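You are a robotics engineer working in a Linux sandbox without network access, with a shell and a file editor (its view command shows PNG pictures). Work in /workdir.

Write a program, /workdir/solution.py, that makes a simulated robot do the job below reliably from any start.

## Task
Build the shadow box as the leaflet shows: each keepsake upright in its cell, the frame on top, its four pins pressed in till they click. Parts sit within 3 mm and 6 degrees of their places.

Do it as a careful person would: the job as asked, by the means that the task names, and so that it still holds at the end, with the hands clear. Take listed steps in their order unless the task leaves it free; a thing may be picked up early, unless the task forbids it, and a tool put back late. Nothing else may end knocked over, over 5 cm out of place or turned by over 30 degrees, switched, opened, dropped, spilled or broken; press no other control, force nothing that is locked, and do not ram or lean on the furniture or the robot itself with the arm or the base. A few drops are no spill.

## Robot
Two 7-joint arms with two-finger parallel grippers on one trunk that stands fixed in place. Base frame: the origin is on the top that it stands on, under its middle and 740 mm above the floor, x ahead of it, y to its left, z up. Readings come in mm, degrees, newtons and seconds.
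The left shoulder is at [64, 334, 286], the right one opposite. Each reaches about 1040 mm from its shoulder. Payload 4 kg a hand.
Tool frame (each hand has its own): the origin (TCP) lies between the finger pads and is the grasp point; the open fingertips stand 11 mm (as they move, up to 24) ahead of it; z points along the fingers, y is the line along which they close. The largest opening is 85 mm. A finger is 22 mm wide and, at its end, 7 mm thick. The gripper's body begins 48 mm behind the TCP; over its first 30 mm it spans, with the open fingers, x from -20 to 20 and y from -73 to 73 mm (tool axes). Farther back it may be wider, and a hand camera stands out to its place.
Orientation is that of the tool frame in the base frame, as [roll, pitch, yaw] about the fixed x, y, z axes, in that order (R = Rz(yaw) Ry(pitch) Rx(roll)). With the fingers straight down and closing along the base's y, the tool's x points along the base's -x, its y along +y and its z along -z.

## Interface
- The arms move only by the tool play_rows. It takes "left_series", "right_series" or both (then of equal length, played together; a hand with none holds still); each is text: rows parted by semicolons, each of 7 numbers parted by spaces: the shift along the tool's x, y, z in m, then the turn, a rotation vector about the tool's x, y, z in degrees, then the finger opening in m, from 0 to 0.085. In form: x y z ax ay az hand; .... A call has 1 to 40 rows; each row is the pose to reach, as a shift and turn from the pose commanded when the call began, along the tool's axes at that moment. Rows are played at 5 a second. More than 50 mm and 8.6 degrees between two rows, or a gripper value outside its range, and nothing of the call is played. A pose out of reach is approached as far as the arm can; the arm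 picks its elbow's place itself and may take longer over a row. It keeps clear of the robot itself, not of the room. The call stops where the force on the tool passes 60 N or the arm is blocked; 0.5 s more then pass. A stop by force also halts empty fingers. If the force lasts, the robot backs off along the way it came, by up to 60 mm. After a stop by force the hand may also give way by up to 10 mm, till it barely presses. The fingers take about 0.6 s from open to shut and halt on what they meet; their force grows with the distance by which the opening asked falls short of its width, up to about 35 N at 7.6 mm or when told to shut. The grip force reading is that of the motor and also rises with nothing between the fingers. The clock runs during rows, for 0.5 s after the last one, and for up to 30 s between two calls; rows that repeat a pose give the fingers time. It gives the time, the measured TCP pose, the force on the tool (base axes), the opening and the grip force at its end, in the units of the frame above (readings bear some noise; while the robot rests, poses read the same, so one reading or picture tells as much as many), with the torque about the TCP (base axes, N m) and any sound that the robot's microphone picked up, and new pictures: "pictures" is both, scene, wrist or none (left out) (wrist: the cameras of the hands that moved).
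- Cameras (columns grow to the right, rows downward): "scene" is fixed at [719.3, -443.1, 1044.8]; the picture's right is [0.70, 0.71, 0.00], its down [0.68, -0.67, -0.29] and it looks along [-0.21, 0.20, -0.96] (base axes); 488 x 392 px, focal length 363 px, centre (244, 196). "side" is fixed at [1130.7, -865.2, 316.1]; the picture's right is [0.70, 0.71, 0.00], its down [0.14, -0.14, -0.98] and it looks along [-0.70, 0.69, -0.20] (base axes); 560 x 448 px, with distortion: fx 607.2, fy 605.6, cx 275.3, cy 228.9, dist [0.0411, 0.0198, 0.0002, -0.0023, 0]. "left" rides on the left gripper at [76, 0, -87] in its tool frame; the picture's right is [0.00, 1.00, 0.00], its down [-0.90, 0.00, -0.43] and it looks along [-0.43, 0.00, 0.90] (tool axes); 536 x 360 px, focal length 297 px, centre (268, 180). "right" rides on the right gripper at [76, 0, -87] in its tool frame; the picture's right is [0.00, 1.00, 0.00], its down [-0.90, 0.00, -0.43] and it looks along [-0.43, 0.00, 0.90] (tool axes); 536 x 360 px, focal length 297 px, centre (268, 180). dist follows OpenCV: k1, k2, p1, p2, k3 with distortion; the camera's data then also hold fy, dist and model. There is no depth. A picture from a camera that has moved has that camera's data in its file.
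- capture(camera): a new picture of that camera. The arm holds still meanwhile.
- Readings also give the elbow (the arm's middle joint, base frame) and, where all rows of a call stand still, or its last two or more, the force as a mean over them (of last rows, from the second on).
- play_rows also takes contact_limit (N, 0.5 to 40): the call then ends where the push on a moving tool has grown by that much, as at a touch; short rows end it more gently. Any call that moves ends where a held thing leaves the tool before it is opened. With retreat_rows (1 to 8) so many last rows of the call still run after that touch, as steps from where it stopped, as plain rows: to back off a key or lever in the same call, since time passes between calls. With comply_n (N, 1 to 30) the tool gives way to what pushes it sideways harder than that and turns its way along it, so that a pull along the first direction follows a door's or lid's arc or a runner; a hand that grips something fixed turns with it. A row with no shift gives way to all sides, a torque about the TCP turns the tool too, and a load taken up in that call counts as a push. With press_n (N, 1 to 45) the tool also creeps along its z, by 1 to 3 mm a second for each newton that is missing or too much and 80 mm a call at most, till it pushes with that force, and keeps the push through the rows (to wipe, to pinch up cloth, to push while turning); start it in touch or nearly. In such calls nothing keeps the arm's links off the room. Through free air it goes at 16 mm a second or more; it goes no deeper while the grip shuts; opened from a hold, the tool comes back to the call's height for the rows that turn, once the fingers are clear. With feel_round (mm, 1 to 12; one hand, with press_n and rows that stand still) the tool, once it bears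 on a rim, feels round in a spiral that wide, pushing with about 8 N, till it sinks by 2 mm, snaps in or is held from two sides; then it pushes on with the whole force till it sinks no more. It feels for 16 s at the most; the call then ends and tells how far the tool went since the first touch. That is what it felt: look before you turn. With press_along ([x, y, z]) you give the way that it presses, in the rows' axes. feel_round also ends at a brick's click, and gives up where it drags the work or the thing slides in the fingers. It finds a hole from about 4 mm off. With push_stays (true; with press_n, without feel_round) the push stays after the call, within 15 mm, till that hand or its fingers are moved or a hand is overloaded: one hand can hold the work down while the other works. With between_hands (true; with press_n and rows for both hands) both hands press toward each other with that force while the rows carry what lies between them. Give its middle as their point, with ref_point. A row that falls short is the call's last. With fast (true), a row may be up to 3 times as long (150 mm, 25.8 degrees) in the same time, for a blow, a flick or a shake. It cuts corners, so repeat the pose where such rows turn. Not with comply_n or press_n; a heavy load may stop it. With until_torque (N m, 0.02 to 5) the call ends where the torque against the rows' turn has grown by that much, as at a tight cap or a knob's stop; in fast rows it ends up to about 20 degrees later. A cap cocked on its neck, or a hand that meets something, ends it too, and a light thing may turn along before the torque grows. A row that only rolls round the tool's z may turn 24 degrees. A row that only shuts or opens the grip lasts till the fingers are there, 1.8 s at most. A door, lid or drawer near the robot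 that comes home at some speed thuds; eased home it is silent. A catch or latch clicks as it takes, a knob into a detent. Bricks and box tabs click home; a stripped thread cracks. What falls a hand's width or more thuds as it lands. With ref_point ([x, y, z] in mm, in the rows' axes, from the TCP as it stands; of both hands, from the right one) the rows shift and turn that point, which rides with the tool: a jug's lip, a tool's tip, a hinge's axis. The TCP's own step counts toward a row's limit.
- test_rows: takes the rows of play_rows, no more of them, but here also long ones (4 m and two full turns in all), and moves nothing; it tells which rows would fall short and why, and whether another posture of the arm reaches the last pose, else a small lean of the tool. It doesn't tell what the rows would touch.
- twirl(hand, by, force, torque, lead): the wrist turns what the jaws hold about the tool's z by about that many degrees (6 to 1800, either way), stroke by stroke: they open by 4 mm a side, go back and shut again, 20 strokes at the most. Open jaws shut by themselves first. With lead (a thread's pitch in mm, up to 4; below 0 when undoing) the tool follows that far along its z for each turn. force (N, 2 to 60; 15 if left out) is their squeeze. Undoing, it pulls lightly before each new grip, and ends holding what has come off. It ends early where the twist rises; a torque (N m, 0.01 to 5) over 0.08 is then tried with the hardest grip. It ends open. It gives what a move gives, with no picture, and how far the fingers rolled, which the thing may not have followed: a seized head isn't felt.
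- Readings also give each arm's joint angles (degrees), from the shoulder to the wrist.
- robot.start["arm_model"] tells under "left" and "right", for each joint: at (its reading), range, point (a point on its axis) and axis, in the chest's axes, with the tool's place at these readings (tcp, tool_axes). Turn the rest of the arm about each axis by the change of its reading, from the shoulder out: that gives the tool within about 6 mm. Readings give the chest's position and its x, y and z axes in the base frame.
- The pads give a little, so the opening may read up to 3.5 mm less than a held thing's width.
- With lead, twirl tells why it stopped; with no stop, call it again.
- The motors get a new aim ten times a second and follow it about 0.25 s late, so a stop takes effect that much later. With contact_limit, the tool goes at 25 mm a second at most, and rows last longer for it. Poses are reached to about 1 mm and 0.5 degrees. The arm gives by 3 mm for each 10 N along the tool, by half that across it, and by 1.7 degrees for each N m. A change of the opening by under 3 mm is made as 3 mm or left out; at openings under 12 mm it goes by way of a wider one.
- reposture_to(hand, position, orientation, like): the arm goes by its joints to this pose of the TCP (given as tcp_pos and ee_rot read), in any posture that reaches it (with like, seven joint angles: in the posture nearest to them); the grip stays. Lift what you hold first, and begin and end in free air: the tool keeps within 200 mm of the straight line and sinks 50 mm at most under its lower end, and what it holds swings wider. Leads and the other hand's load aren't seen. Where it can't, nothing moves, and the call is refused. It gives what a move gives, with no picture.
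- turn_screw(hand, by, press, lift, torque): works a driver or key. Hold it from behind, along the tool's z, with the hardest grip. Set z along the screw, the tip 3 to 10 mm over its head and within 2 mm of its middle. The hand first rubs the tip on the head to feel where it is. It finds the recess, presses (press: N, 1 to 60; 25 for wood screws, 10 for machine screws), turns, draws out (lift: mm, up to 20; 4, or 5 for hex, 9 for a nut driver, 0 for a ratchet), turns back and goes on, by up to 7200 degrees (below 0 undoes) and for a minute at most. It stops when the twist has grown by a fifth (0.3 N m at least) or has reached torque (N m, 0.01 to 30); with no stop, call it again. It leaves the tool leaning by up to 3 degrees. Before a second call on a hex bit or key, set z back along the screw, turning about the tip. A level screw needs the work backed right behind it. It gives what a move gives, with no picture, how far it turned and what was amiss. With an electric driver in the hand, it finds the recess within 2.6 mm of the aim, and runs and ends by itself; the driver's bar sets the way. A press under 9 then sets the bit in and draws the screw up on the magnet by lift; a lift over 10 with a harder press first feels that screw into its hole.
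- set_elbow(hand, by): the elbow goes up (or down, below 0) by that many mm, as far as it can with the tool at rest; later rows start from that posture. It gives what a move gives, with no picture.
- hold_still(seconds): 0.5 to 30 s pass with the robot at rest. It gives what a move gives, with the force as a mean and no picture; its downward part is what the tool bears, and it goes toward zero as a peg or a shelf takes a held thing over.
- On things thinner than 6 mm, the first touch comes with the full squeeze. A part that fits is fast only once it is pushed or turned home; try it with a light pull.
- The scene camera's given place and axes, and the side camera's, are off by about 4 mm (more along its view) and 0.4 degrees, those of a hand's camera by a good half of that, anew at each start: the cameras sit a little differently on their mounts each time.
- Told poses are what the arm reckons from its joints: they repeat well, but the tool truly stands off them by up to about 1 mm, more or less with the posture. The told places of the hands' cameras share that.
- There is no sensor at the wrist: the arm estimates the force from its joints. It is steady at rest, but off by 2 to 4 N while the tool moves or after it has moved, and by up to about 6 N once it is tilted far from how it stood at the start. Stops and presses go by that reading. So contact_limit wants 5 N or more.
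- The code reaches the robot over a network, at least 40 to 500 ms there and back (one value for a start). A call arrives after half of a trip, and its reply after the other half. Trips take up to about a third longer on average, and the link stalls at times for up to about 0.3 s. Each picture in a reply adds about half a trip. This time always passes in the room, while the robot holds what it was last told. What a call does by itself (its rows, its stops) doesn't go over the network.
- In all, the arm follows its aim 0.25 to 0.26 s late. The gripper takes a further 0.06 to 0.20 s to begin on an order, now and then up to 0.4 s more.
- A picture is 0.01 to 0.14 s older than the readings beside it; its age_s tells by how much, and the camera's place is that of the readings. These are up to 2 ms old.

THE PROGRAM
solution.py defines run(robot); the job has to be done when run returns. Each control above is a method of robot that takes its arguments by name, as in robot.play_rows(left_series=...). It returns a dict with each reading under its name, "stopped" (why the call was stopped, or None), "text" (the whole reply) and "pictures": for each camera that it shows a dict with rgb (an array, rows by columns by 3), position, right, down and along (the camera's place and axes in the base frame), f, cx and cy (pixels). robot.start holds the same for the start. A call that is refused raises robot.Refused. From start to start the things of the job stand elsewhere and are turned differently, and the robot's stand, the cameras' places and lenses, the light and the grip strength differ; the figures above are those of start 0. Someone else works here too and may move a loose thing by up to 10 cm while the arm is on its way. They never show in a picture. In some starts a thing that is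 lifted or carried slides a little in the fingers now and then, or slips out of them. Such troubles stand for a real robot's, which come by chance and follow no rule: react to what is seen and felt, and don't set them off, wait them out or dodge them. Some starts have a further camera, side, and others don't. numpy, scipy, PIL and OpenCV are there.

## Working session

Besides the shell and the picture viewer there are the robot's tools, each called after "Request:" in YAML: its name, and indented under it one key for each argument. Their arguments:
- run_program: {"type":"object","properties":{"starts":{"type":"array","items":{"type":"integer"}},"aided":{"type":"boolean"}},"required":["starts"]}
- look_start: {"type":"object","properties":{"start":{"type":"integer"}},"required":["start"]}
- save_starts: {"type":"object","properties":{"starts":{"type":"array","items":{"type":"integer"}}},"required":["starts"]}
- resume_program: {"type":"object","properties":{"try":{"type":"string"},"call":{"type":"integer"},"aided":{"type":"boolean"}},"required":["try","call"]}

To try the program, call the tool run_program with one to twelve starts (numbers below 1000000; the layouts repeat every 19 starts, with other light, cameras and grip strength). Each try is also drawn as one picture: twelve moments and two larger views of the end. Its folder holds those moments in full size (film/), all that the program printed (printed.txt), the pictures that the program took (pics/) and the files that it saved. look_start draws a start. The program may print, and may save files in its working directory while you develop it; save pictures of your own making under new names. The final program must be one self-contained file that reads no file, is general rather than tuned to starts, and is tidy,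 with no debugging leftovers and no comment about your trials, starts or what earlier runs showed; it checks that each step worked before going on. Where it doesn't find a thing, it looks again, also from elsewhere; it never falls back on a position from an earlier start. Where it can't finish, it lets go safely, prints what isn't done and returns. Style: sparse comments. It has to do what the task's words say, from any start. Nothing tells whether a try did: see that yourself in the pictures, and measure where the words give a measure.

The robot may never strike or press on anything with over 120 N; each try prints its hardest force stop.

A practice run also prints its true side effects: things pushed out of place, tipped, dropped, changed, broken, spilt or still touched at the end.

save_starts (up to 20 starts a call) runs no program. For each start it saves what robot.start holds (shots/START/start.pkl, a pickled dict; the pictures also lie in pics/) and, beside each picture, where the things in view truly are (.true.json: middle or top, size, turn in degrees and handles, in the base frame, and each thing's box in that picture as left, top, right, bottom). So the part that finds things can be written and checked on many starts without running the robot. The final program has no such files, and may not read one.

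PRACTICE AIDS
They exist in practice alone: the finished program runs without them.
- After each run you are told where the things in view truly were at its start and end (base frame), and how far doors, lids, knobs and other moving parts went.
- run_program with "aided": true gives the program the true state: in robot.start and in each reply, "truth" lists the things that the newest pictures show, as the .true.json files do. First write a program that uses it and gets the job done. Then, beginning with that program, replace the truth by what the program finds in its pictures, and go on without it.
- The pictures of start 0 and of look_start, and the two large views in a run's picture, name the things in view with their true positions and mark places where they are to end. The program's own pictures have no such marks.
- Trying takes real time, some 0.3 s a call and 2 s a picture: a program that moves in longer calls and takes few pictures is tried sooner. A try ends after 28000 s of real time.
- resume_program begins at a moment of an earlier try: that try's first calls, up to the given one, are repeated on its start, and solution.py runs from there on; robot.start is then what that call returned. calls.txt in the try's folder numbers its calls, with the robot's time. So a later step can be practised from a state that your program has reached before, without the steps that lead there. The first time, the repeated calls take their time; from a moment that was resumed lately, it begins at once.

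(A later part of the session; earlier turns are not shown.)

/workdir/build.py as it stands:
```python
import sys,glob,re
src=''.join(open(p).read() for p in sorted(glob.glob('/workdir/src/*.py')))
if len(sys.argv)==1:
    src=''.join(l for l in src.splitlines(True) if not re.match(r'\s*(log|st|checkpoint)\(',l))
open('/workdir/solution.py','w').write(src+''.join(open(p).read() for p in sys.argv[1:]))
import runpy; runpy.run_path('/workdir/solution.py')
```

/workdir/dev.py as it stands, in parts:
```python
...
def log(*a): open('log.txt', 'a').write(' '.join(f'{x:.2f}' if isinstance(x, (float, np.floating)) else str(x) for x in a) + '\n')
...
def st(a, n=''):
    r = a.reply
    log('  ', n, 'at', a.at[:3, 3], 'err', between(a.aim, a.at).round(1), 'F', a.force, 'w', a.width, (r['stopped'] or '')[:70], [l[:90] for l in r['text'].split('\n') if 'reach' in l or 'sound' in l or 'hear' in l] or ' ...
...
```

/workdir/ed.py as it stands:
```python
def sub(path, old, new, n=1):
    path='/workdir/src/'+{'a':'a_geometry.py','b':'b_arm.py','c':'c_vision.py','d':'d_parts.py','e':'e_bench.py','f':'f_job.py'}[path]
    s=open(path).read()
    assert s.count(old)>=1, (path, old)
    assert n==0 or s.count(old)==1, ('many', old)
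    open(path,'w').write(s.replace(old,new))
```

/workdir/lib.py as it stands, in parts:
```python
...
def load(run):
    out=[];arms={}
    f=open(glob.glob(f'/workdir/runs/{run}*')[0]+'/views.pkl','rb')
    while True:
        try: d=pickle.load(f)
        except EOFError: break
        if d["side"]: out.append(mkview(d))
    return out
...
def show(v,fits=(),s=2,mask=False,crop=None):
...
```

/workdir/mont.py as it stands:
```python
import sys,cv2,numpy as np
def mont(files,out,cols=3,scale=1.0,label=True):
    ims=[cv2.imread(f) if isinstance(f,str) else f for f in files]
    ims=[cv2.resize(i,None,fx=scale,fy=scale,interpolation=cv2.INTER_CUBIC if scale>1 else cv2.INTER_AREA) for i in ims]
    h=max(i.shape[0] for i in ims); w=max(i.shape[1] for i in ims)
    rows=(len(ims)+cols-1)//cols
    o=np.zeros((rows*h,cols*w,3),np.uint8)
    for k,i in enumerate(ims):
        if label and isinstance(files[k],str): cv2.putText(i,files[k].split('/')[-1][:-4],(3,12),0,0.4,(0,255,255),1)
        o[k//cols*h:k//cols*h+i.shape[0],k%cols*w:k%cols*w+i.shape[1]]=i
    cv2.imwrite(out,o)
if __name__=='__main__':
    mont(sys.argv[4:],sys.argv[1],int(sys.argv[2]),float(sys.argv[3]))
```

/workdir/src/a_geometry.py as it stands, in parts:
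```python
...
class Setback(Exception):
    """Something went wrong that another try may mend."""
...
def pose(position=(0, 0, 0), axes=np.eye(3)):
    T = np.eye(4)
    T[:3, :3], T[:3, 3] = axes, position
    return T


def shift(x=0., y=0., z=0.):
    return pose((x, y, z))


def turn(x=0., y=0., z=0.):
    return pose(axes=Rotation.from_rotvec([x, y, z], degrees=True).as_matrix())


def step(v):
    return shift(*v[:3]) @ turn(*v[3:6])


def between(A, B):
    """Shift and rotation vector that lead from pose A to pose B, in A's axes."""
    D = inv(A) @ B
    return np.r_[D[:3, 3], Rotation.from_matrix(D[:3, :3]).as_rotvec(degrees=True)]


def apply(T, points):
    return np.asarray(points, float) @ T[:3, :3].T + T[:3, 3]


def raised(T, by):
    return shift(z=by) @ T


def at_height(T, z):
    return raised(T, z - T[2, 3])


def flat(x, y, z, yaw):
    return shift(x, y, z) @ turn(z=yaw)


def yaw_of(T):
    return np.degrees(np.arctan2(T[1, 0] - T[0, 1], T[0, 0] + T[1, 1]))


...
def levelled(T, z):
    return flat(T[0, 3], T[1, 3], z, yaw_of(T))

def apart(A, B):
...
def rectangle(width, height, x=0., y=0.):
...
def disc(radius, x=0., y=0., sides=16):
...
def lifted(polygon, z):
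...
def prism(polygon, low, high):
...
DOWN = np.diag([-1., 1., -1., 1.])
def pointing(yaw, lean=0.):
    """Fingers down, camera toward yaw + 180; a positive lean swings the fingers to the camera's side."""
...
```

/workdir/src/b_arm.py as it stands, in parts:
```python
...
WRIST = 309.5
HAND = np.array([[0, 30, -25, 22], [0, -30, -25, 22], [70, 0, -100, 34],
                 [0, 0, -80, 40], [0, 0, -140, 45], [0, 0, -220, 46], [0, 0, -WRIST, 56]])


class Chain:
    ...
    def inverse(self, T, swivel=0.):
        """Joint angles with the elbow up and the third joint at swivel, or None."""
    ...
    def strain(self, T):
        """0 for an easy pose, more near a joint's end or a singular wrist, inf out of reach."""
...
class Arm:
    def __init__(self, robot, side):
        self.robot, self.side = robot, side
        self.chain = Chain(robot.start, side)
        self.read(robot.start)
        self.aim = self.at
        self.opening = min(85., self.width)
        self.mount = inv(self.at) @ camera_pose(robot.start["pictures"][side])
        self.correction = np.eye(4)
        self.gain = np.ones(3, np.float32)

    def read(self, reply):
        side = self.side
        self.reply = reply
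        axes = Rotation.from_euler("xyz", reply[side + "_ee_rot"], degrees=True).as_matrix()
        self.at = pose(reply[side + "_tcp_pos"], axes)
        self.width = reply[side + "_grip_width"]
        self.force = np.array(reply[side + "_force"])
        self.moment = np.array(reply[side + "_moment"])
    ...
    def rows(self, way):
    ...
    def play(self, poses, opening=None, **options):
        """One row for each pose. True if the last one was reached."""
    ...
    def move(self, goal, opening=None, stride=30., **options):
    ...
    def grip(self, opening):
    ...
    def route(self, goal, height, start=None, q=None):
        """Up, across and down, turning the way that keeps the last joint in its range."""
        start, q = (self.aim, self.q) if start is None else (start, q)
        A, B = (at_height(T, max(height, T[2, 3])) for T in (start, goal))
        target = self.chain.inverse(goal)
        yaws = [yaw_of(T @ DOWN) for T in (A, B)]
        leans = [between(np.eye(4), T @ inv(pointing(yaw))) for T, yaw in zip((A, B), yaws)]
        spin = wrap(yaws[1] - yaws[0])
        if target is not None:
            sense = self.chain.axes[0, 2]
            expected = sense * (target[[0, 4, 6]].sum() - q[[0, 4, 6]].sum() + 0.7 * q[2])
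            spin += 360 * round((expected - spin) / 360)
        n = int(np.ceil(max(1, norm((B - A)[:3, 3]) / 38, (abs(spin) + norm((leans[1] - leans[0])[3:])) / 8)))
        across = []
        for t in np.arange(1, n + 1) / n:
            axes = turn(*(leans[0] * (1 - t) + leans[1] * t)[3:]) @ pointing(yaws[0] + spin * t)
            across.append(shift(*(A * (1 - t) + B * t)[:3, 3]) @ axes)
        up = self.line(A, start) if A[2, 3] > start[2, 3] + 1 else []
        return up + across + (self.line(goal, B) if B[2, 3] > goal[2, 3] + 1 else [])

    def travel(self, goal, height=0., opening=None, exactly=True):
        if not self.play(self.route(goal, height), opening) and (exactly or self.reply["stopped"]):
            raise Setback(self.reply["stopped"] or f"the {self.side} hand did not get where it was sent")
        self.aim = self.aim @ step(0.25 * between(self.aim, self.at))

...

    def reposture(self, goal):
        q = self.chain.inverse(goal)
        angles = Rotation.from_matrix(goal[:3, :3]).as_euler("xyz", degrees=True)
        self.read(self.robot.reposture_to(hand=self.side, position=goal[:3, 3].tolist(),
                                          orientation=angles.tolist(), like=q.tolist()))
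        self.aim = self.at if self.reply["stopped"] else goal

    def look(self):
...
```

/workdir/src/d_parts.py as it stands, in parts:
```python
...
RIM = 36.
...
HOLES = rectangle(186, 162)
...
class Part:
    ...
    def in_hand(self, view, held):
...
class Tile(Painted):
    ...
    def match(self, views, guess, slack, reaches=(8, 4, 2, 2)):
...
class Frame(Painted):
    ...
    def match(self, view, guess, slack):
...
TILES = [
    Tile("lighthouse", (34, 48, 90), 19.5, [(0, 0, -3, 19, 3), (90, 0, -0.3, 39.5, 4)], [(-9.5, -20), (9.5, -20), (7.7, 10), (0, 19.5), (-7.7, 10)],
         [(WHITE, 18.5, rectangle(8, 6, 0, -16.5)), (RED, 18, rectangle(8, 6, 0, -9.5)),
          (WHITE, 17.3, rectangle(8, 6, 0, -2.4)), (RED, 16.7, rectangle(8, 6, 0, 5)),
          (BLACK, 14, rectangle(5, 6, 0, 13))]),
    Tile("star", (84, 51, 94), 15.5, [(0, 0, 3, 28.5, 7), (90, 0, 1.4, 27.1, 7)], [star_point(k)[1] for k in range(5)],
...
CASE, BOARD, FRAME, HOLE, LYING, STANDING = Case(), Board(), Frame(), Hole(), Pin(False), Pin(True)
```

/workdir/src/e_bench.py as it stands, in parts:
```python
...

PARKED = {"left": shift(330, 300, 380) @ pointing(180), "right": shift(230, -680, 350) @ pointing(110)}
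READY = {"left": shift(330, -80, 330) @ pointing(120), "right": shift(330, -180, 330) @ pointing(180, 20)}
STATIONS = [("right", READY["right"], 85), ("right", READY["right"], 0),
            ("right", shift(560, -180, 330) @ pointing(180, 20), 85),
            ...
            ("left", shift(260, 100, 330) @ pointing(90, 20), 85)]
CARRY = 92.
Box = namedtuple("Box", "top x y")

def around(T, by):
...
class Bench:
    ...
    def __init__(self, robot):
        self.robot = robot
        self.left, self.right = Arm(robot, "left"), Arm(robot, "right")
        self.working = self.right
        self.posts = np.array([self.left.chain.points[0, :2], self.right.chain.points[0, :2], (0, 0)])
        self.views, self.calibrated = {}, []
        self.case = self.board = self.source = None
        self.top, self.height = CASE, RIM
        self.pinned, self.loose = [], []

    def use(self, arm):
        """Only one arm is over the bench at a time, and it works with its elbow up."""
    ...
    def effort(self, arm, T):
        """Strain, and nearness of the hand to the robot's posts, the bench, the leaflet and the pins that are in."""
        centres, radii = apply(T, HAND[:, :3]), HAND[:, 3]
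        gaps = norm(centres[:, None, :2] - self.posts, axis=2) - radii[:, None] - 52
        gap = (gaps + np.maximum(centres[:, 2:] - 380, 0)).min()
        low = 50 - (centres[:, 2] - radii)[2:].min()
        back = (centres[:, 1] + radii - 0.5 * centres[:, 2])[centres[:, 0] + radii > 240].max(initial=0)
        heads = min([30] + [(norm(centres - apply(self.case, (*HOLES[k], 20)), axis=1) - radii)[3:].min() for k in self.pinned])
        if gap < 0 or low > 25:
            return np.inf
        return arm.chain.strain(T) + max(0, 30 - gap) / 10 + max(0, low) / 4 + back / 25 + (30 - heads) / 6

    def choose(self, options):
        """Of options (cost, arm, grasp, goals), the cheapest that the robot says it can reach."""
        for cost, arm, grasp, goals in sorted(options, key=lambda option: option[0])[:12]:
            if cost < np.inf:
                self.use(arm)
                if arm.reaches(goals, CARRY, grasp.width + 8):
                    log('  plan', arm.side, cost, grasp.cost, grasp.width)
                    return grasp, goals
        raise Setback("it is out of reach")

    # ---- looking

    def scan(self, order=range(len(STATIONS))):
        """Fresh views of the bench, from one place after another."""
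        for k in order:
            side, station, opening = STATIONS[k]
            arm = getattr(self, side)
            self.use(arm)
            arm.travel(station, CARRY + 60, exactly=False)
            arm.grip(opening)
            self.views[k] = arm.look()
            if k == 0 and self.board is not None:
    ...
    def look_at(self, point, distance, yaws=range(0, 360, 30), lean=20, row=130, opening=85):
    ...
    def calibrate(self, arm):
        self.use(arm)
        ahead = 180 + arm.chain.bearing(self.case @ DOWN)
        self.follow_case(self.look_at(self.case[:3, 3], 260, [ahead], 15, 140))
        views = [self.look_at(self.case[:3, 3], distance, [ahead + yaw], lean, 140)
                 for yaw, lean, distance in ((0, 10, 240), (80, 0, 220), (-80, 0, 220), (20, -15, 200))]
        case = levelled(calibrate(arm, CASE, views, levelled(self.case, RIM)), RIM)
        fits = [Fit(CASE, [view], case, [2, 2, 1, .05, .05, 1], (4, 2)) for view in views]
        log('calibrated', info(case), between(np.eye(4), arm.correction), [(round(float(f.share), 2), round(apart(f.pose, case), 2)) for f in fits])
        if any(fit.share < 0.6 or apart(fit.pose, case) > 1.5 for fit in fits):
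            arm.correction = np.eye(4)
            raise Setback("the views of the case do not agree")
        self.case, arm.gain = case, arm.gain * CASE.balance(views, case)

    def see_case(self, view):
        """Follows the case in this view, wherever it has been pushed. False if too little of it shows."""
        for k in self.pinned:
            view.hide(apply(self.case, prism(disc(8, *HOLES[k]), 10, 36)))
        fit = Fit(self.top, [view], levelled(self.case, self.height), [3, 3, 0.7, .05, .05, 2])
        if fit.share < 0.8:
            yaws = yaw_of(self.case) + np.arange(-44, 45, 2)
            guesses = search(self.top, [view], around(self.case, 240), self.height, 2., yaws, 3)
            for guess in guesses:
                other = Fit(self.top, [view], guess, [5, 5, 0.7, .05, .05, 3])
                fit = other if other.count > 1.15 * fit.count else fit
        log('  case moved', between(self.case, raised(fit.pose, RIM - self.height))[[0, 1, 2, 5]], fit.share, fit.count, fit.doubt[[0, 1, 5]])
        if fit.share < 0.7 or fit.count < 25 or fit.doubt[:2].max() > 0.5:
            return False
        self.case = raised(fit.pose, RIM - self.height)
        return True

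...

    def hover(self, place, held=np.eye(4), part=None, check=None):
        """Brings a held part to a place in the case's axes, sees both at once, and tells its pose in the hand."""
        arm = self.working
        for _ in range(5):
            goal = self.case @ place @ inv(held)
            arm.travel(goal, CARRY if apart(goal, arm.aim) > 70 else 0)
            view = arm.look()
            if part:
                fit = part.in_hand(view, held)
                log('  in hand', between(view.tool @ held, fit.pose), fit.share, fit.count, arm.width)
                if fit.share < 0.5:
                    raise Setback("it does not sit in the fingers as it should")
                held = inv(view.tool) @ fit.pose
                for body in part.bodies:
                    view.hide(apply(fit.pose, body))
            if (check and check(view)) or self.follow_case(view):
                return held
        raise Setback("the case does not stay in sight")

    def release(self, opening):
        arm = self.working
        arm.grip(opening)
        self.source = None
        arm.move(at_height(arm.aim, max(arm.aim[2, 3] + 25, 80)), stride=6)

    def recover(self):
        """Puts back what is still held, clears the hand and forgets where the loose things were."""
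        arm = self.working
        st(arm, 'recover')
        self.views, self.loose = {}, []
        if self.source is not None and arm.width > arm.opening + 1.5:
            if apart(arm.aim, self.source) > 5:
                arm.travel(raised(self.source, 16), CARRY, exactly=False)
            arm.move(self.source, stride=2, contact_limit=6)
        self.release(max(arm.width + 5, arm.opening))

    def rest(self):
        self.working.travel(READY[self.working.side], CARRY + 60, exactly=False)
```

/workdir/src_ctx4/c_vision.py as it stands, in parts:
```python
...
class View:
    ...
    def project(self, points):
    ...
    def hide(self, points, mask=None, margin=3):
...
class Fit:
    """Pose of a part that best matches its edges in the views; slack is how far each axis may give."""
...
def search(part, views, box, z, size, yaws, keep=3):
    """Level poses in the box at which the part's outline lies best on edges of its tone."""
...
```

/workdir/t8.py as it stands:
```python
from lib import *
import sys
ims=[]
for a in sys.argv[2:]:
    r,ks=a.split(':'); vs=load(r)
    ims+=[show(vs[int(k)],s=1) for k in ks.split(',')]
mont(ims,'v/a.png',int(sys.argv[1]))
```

```bash
cd /workdir && cat > inhand.py <<'E'
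from lib import *
import re
def cases(run):
    d=glob.glob(f'/workdir/runs/{run}*')[0]; L=open(d+'/log.txt').read().split('\n'); vs=load(run)
    tr={int(l.split()[0]):l for l in open(d+'/trace.txt')}
    out=[];name=None;seen=None;call=None;first=False
    for l in L:
        if l.startswith('STEP'): name=l.split()[2]
        m=re.match(r'\s+#(\d+) take_tile \w call (\d+)',l)
        if m: call=int(m.group(2)); first=True
        if l.startswith('  seen') and call: seen=[float(x) for x in re.search(r'\[(.*?)\]',l).group(1).split()]
        m=re.match(r'\s+#(\d+) set_tile/hover',l)
        if m and first:
            first=False
            t=tr[call+3]; at=[float(x) for x in re.search(r'at \[(.*?)\]',t).group(1).split()]; rot=eval(re.search(r'rot (\[.*?\])',t).group(1))
            tool=pose(at,Rotation.from_euler('xyz',rot,degrees=True).as_matrix())
            tile=[x for x in TILES if x.name==name][0]
            T=flat(*seen[:4])
            g=min(tile.grasps,key=lambda g:norm(between(T@g.pose,tool)))
            out.append((tile,vs[int(m.group(1))],inv(g.pose),seen))
    return out
def draw(im,v,T,col,s,crop):
    p=(v.project(apply(T,lifted(rectangle(54,46),0)))+.5-crop[:2])*s
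    cv2.polylines(im,[np.int32(p*16)],True,col,1,cv2.LINE_AA,4)
if __name__=='__main__':
    import sys
    ims=[]
    for a in sys.argv[1:]:
        r,ns=a.split(':')
        for tile,v,held,seen in cases(r):
            if tile.name in ns.split(','):
                f=tile.in_hand(v,held); print(r,tile.name,seen,between(v.tool@held,f.pose),f.share,f.count)
                c=np.array([180,135,356,290]); im=show(v,[f],3,crop=c); draw(im,v,v.tool@held,(255,0,255),3,c); ims.append(im)
    mont(ims,'v/a.png',2)
E
rm -f v/a.png; python3 inhand.py 034_start6:star,spool 034_start5:lighthouse 034_start19:star
```

```text
034_start6 star [415.2, -112.2, 10.0, 106.7, 0.4] [ 0.63 -2.09 -3.99 -4.67  0.6  -0.29] 0.9729138 35.99781Traceback (most recent call last):
  File "/workdir/inhand.py", line 33, in <module>
    c=np.array([180,135,356,290]); im=show(v,[f],3,crop=c); draw(im,v,v.tool@held,(255,0,255),3,c); ims.append(im)
                                      ~~~~^^^^^^^^^^^^^^^^
  File "/workdir/lib.py", line 27, in show
    if crop: im=im[int(crop[1]*s):int(crop[3]*s),int(crop[0]*s):int(crop[2]*s)].copy()
       ^^^^
ValueError: The truth value of an array with more than one element is ambiguous. Use a.any() or a.all()
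```

View /workdir/v/a.png

```text
The path /workdir/v/a.png does not exist. Please provide a valid path.
```

```bash
cd /workdir && sed -i 's/if crop: im/if crop is not None: im/' lib.py; python3 inhand.py 034_start6:star,spool 034_start5:lighthouse 034_start19:star
```

```text
034_start6 star [415.2, -112.2, 10.0, 106.7, 0.4] [ 0.63 -2.09 -3.99 -4.67  0.6  -0.29] 0.9729138 35.99781
034_start6 spool [193.0, -168.1, 10.4, 0.3, 2.6] [ 0.34 -7.52 -8.23 -4.6  -0.16 -0.04] 0.9767442 42.0
034_start5 lighthouse [217.0, -194.2, 9.2, 3.3, 0.6] [-0.06  4.56 -4.09  2.53 -0.1   1.35] 1.0 41.0
034_start19 star [286.4, -83.9, 9.5, 4.2, 0.5] [-0.14  0.32 -3.44  3.53 -0.94 -0.1 ] 0.97619045 41.0
```

View /workdir/v/a.png

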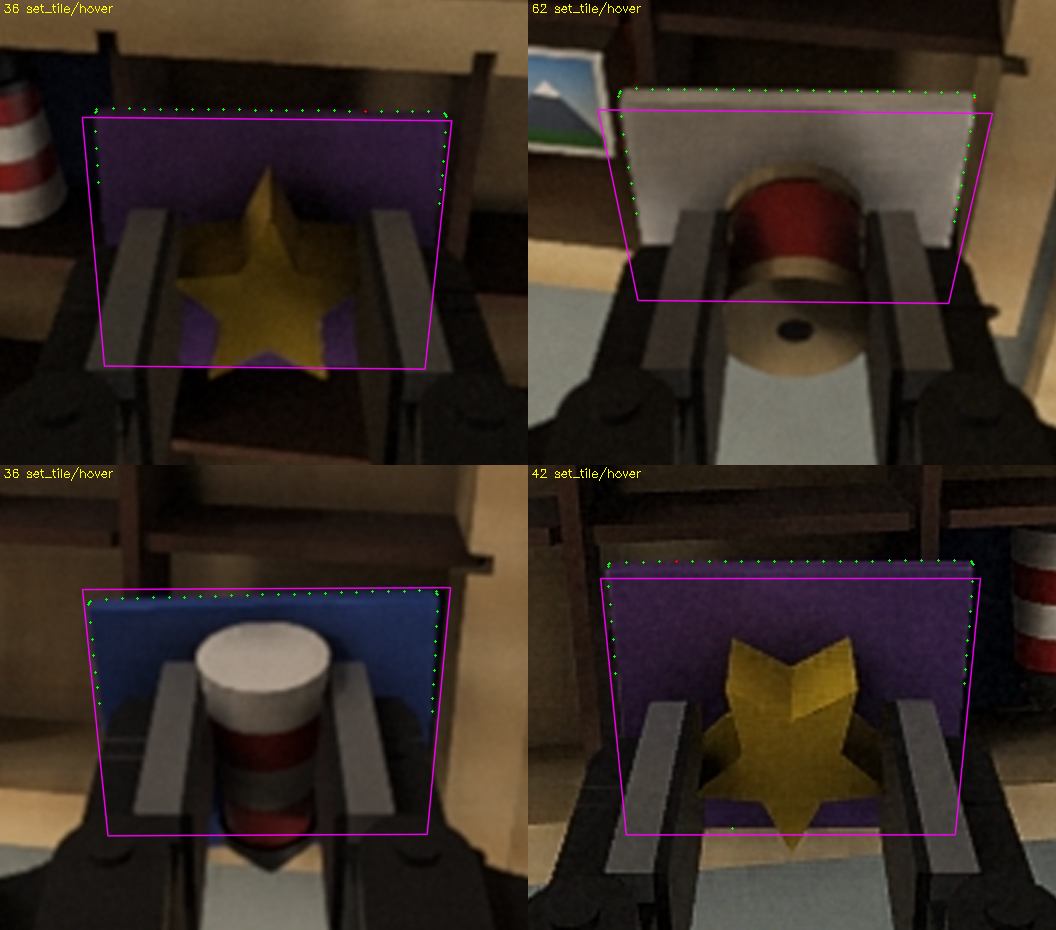

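```bash
cd /workdir && cp -r src src_ctx5
cat > e1.py <<'E'
from ed import sub
# ---- arms
sub('b', '''HAND = np.array([[0, 30, -25, 22], [0, -30, -25, 22], [70, 0, -100, 34],
                 [0, 0, -80, 40], [0, 0, -140, 45], [0, 0, -220, 46], [0, 0, -WRIST, 56]])
''', '''HAND = np.array([[70, 0, -100, 34], [0, 0, -80, 40], [0, 0, -140, 45], [0, 0, -220, 46], [0, 0, -WRIST, 56]])
GUARD = np.vstack([HAND, [[0, 30, -40, 45], [0, -30, -40, 45], [0, 0, -100, 55], [0, 0, -220, 55]]])
PARKED = {"left": shift(330, 300, 380) @ pointing(180), "right": shift(230, -680, 350) @ pointing(110)}
READY = {"left": shift(330, -80, 330) @ pointing(120), "right": shift(330, -180, 330) @ pointing(180, 20)}
ALOFT = 190.
''')
sub('b', '''        self.opening = min(85., self.width)
''', '''        self.opening, self.bulky = min(85., self.width), False
''')
sub('b', '''                self.aim = self.at
            else:
                self.aim = part[-1]
                continue
            return False
        return True
''', '''                self.aim = self.at
            else:
                self.aim = part[-1]
                continue
            if "left the tool" in stopped:
                raise Setback("it slipped out of the fingers")
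            return False
        return True

    def bumped(self):
        stopped = self.reply["stopped"]
        return bool(stopped) and "robot's body" not in stopped
''')
sub('b', '''        """Up, across and down, turning the way that keeps the last joint in its range."""''',
'''        """Up, across and down, turning the way that keeps the last joint in its range.

        A bulky load is kept level; otherwise the wrist takes the shortest way.
        """''')
sub('b', '''        leans = [between(np.eye(4), T @ inv(pointing(yaw))) for T, yaw in zip((A, B), yaws)]
''', '''        leans = [between(pointing(yaw), T) if self.bulky else between(np.eye(4), T @ inv(pointing(yaw)))
                 for T, yaw in zip((A, B), yaws)]
''')
sub('b', '''            axes = turn(*(leans[0] * (1 - t) + leans[1] * t)[3:]) @ pointing(yaws[0] + spin * t)
            across.append(shift(*(A * (1 - t) + B * t)[:3, 3]) @ axes)
''', '''            lean, upright = turn(*(leans[0] * (1 - t) + leans[1] * t)[3:]), pointing(yaws[0] + spin * t)
            across.append(shift(*(A * (1 - t) + B * t)[:3, 3]) @ (upright @ lean if self.bulky else lean @ upright))
''')
a = open('src/b_arm.py').read()
i, j = a.index('    def travel('), a.index('    def reposture(')
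a = a[:i] + '''    def rise(self, z, stride=30.):
        """Straight up or, where that is out of reach, slanting homeward."""
        if self.aim[2, 3] < z - 1 and not self.move(at_height(self.aim, z), stride=stride) and not self.bumped():
            home = (READY[self.side] - self.aim)[:3, 3]
            self.move(shift(*(home * (z - self.aim[2, 3]) / home[2])) @ self.aim, stride=stride)
        return self.aim[2, 3] > z - 3

    def travel(self, goal, height=0., opening=None, exactly=True):
        """By rows where they get there, else by the joints, high over the bench."""
        def arrives(way):
            return self.play(way, opening) or not (exactly or self.bumped() or norm(between(self.aim, goal)) > 20)

        there = arrives(self.route(goal, height))
        if not there and not self.bumped() and self.rise(ALOFT):
            log('  by the joints', self.side, self.q)
            high = at_height(goal, max(goal[2, 3], ALOFT))
            vias = (shift(*(t * (READY[self.side] - high)[:3, 3])) @ high for t in (0, 0.3, 0.6, 1))
            self.reposture(next((T for T in vias if self.chain.strain(T) < np.inf), READY[self.side]))
            there = arrives(self.route(goal, max(height, goal[2, 3] + 20)))
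        if not there:
            raise Setback(self.reply["stopped"] or f"the {self.side} hand did not get where it was sent")
        self.aim = self.aim @ step(0.25 * between(self.aim, self.at))

    def detour(self, goals, height, opening):
        """Asks the robot about the way to these poses: 0 if it is free, 2 if it takes another posture, else inf."""
        way, start, q = [], self.aim, self.q
        for goal in goals:
            way += self.route(goal, height, start, q)[-2::-4][::-1] + [goal]
            start, q = goal, self.chain.inverse(goal)
        text = self.robot.test_rows(**self.rows([(T, opening) for T in way[:40]]))["text"]
        log('  test_rows', text[:200]) if "every row is in reach" not in text else None
        if "every row is in reach" in text:
            return 0
        return 2 if "another posture" in text and "would meet" not in text else np.inf

''' + a[j:]
open('src/b_arm.py', 'w').write(a)

# ---- bench
sub('e', '''PARKED = {"left": shift(330, 300, 380) @ pointing(180), "right": shift(230, -680, 350) @ pointing(110)}
READY = {"left": shift(330, -80, 330) @ pointing(120), "right": shift(330, -180, 330) @ pointing(180, 20)}
''', '')
sub('e', 'CARRY = 92.\n', '')
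sub('e', '''        self.views, self.calibrated = {}, []
        self.case = self.board = self.source = None
        self.top, self.height = CASE, RIM
        self.pinned, self.loose = [], []
''', '''        self.views = {}
        self.case = self.board = self.source = None
        self.top, self.height, self.carry = CASE, RIM, 92.
        self.pinned, self.loose = [], []
        self.planned, self.failed = [], []
''')
sub('e', '''        centres, radii = apply(T, HAND[:, :3]), HAND[:, 3]
        gaps = norm(centres[:, None, :2] - self.posts, axis=2) - radii[:, None] - 52
        gap = (gaps + np.maximum(centres[:, 2:] - 380, 0)).min()
        low = 50 - (centres[:, 2] - radii)[2:].min()
''', '''        guards = apply(T, GUARD[:, :3])
        gaps = norm(guards[:, None, :2] - self.posts, axis=2) - GUARD[:, 3:] - 52
        gap = (gaps + np.maximum(guards[:, 2:] - 380, 0)).min()
        centres, radii = guards[:len(HAND)], HAND[:, 3]
        low = 50 - (centres[:, 2] - radii).min()
''')
sub('e', '''axis=1) - radii)[3:].min() for k in self.pinned])''', '''axis=1) - radii).min() for k in self.pinned])''')
sub('e', 'max(0, 30 - gap) / 10', 'max(0, 20 - gap) / 6')
a = open('src/e_bench.py').read()
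i, j = a.index('    def choose('), a.index('    # ---- looking')
a = a[:i] + '''    def choose(self, options):
        """Of options (cost, arm, grasp, goals), the cheapest that the robot can reach; what has failed costs more."""
        def price(option):
            return option[0] + 3 * sum(norm(between(T, option[3][0])) < 14 for T in self.failed)

        options = sorted((option for option in options if option[0] < np.inf), key=price)
        for arm in dict.fromkeys(option[1] for option in options):
            self.use(arm)
            best, least = None, np.inf
            for option in [option for option in options if option[1] is arm][:8]:
                grasp, goals = option[2:]
                cost = price(option) + (arm.detour(goals, self.carry, grasp.width + 8) if price(option) < least else 0)
                if cost < least:
                    best, least = (grasp, goals), cost
            if best:
                log('  plan', arm.side, least, best[0].cost, best[0].width)
                self.planned = best[1][:1]
                return best
        raise Setback("it is out of reach")

''' + a[j:]
i, j = a.index('    def see_case('), a.index('    def hover(')
a = a[:i] + '''    def see_case(self, view, within=0):
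        """Follows the case in this view, or searches for it within that many mm. False if too little of it shows."""
        for k in self.pinned:
            view.hide(apply(self.case, prism(disc(8, *HOLES[k]), 10, 36)))
        fit = Fit(self.top, [view], levelled(self.case, self.height), [3, 3, 0.7, .05, .05, 2])
        if within and fit.share < 0.8:
            yaws = yaw_of(self.case) + np.arange(-60, 61, 2)
            for guess in search(self.top, [view], around(self.case, within), self.height, 2., yaws, 3):
                other = Fit(self.top, [view], guess, [5, 5, 0.7, .05, .05, 3])
                fit = other if other.count > 1.15 * fit.count else fit
        log('  case moved', between(self.case, raised(fit.pose, RIM - self.height))[[0, 1, 2, 5]], fit.share, fit.count, fit.doubt[[0, 1, 5]])
        if fit.share < 0.7 or fit.count < (80 if within else 25) or fit.doubt[:2].max() > 0.5:
            return False
        self.case = raised(fit.pose, RIM - self.height)
        return True

    def follow_case(self, view, hidden=lambda view: None):
        """As see_case, but rises for a wider view if need be. True if the case stands where it stood."""
        before = self.case
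        if self.see_case(view):
            return norm(between(before, self.case)) < 4
        for distance, swing in ((270, 0), (340, 0), (400, 0), (340, 50), (340, -50)):
            yaw = yaw_of(view.tool @ DOWN) + swing
            wide = self.look_at(self.case[:3, 3], distance, [yaw, yaw - 60, yaw + 60], 15, 110, None)
            hidden(wide)
            if self.see_case(wide, 240):
                return False
        raise Setback("the case is not to be seen")

    # ---- handling

    def take(self, goal, width, play, squeeze=9., bulky=False):
        """Down round a thing of this width, with so much play between the fingers, and up with it."""
        arm = self.working
        arm.move(raised(goal, 22), width + play, stride=6)
        if not arm.move(goal, stride=4, contact_limit=8):
            st(arm, 'in the way')
            if norm(between(arm.at, goal)) > 4:
                raise Setback("something is in the way of the fingers")
        found = arm.grip(width - squeeze)
        st(arm, 'gripped')
        if not -min(4.5, width / 2) < found - width < 2:
            raise Setback("it was not gripped")
        self.source, gripped, arm.bulky = arm.aim, arm.at, bulky
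        if not arm.rise(arm.aim[2, 3] + 16, 4):
            raise Setback("it did not come up")
        return gripped

''' + a[j:]
i = a.index('    def hover(')
a = a[:i] + '''    def hover(self, place, held=np.eye(4), part=None, check=None):
        """Brings a held part to a place in the case's axes, sees both at once, and tells its pose in the hand."""
        def hide_part(view):
            for body in part.bodies if part else ():
                view.hide(apply(view.tool @ held, body))

        arm = self.working
        for _ in range(5):
            goal = self.case @ place @ inv(held)
            arm.travel(goal, self.carry if apart(goal, arm.aim) > 70 else 0)
            view = arm.look()
            if part:
                fit = part.in_hand(view, held)
                log('  in hand', between(view.tool @ held, fit.pose), fit.share, fit.count, arm.width)
                if fit.share < 0.4:
                    raise Setback("it does not sit in the fingers as it should")
                held = inv(view.tool) @ fit.pose
            hide_part(view)
            if (check and check(view)) or self.follow_case(view, hide_part):
                return held
        raise Setback("the case does not stay in sight")

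    def release(self, opening):
        arm = self.working
        arm.grip(opening)
        self.source, arm.bulky = None, False
        arm.rise(max(arm.aim[2, 3] + 25, 80), 6)

    def recover(self):
        """Puts back what is still held, clears the hand and forgets where the loose things were."""
        arm = self.working
        st(arm, 'recover')
        self.views, self.loose = {}, []
        self.failed, self.planned = self.failed + self.planned, []
        if self.source is not None and arm.width > arm.opening + 0.6:
            if apart(arm.aim, self.source) > 5:
                arm.travel(raised(self.source, 16), self.carry)
            arm.move(self.source, stride=2, contact_limit=6)
        self.release(max(arm.width + 5, arm.opening))

    def rest(self):
        self.working.travel(READY[self.working.side], self.carry + 60, exactly=False)
'''
a = a.replace('CARRY', 'self.carry')
a = a.replace("self.follow_case(self.look_at(self.case[:3, 3], 260, [ahead], 15, 140))", "self.follow_case(self.look_at(self.case[:3, 3], 260, [ahead], 15, 140))")
open('src/e_bench.py', 'w').write(a)
a = open('src/f_job.py').read().replace('CARRY', 'self.carry')
open('src/f_job.py', 'w').write(a)
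E
python3 e1.py && python3 build.py dev.py && grep -n "in hand\|square_up" runs/034_start5/log.txt | head -8; rm -f v/a.png; python3 t8.py 2 034_start5:15,16
```

```text
36:    #16 square_up/hover r call 52
40:    #18 square_up/hover r call 57
46:  in hand [-0.16 -0.2   0.    0.   -0.    0.14] 1.00 33.00 2.70
57:    #22 square_up/hover r call 80
63:  in hand [-0.56 -0.23 -0.    0.    0.    0.18] 1.00 32.00 2.70
74:    #26 square_up/hover r call 103
80:  in hand [ 0.11 -0.18  0.    0.   -0.    0.17] 0.85 28.74 2.70
83:    #28 square_up/hover r call 114
```

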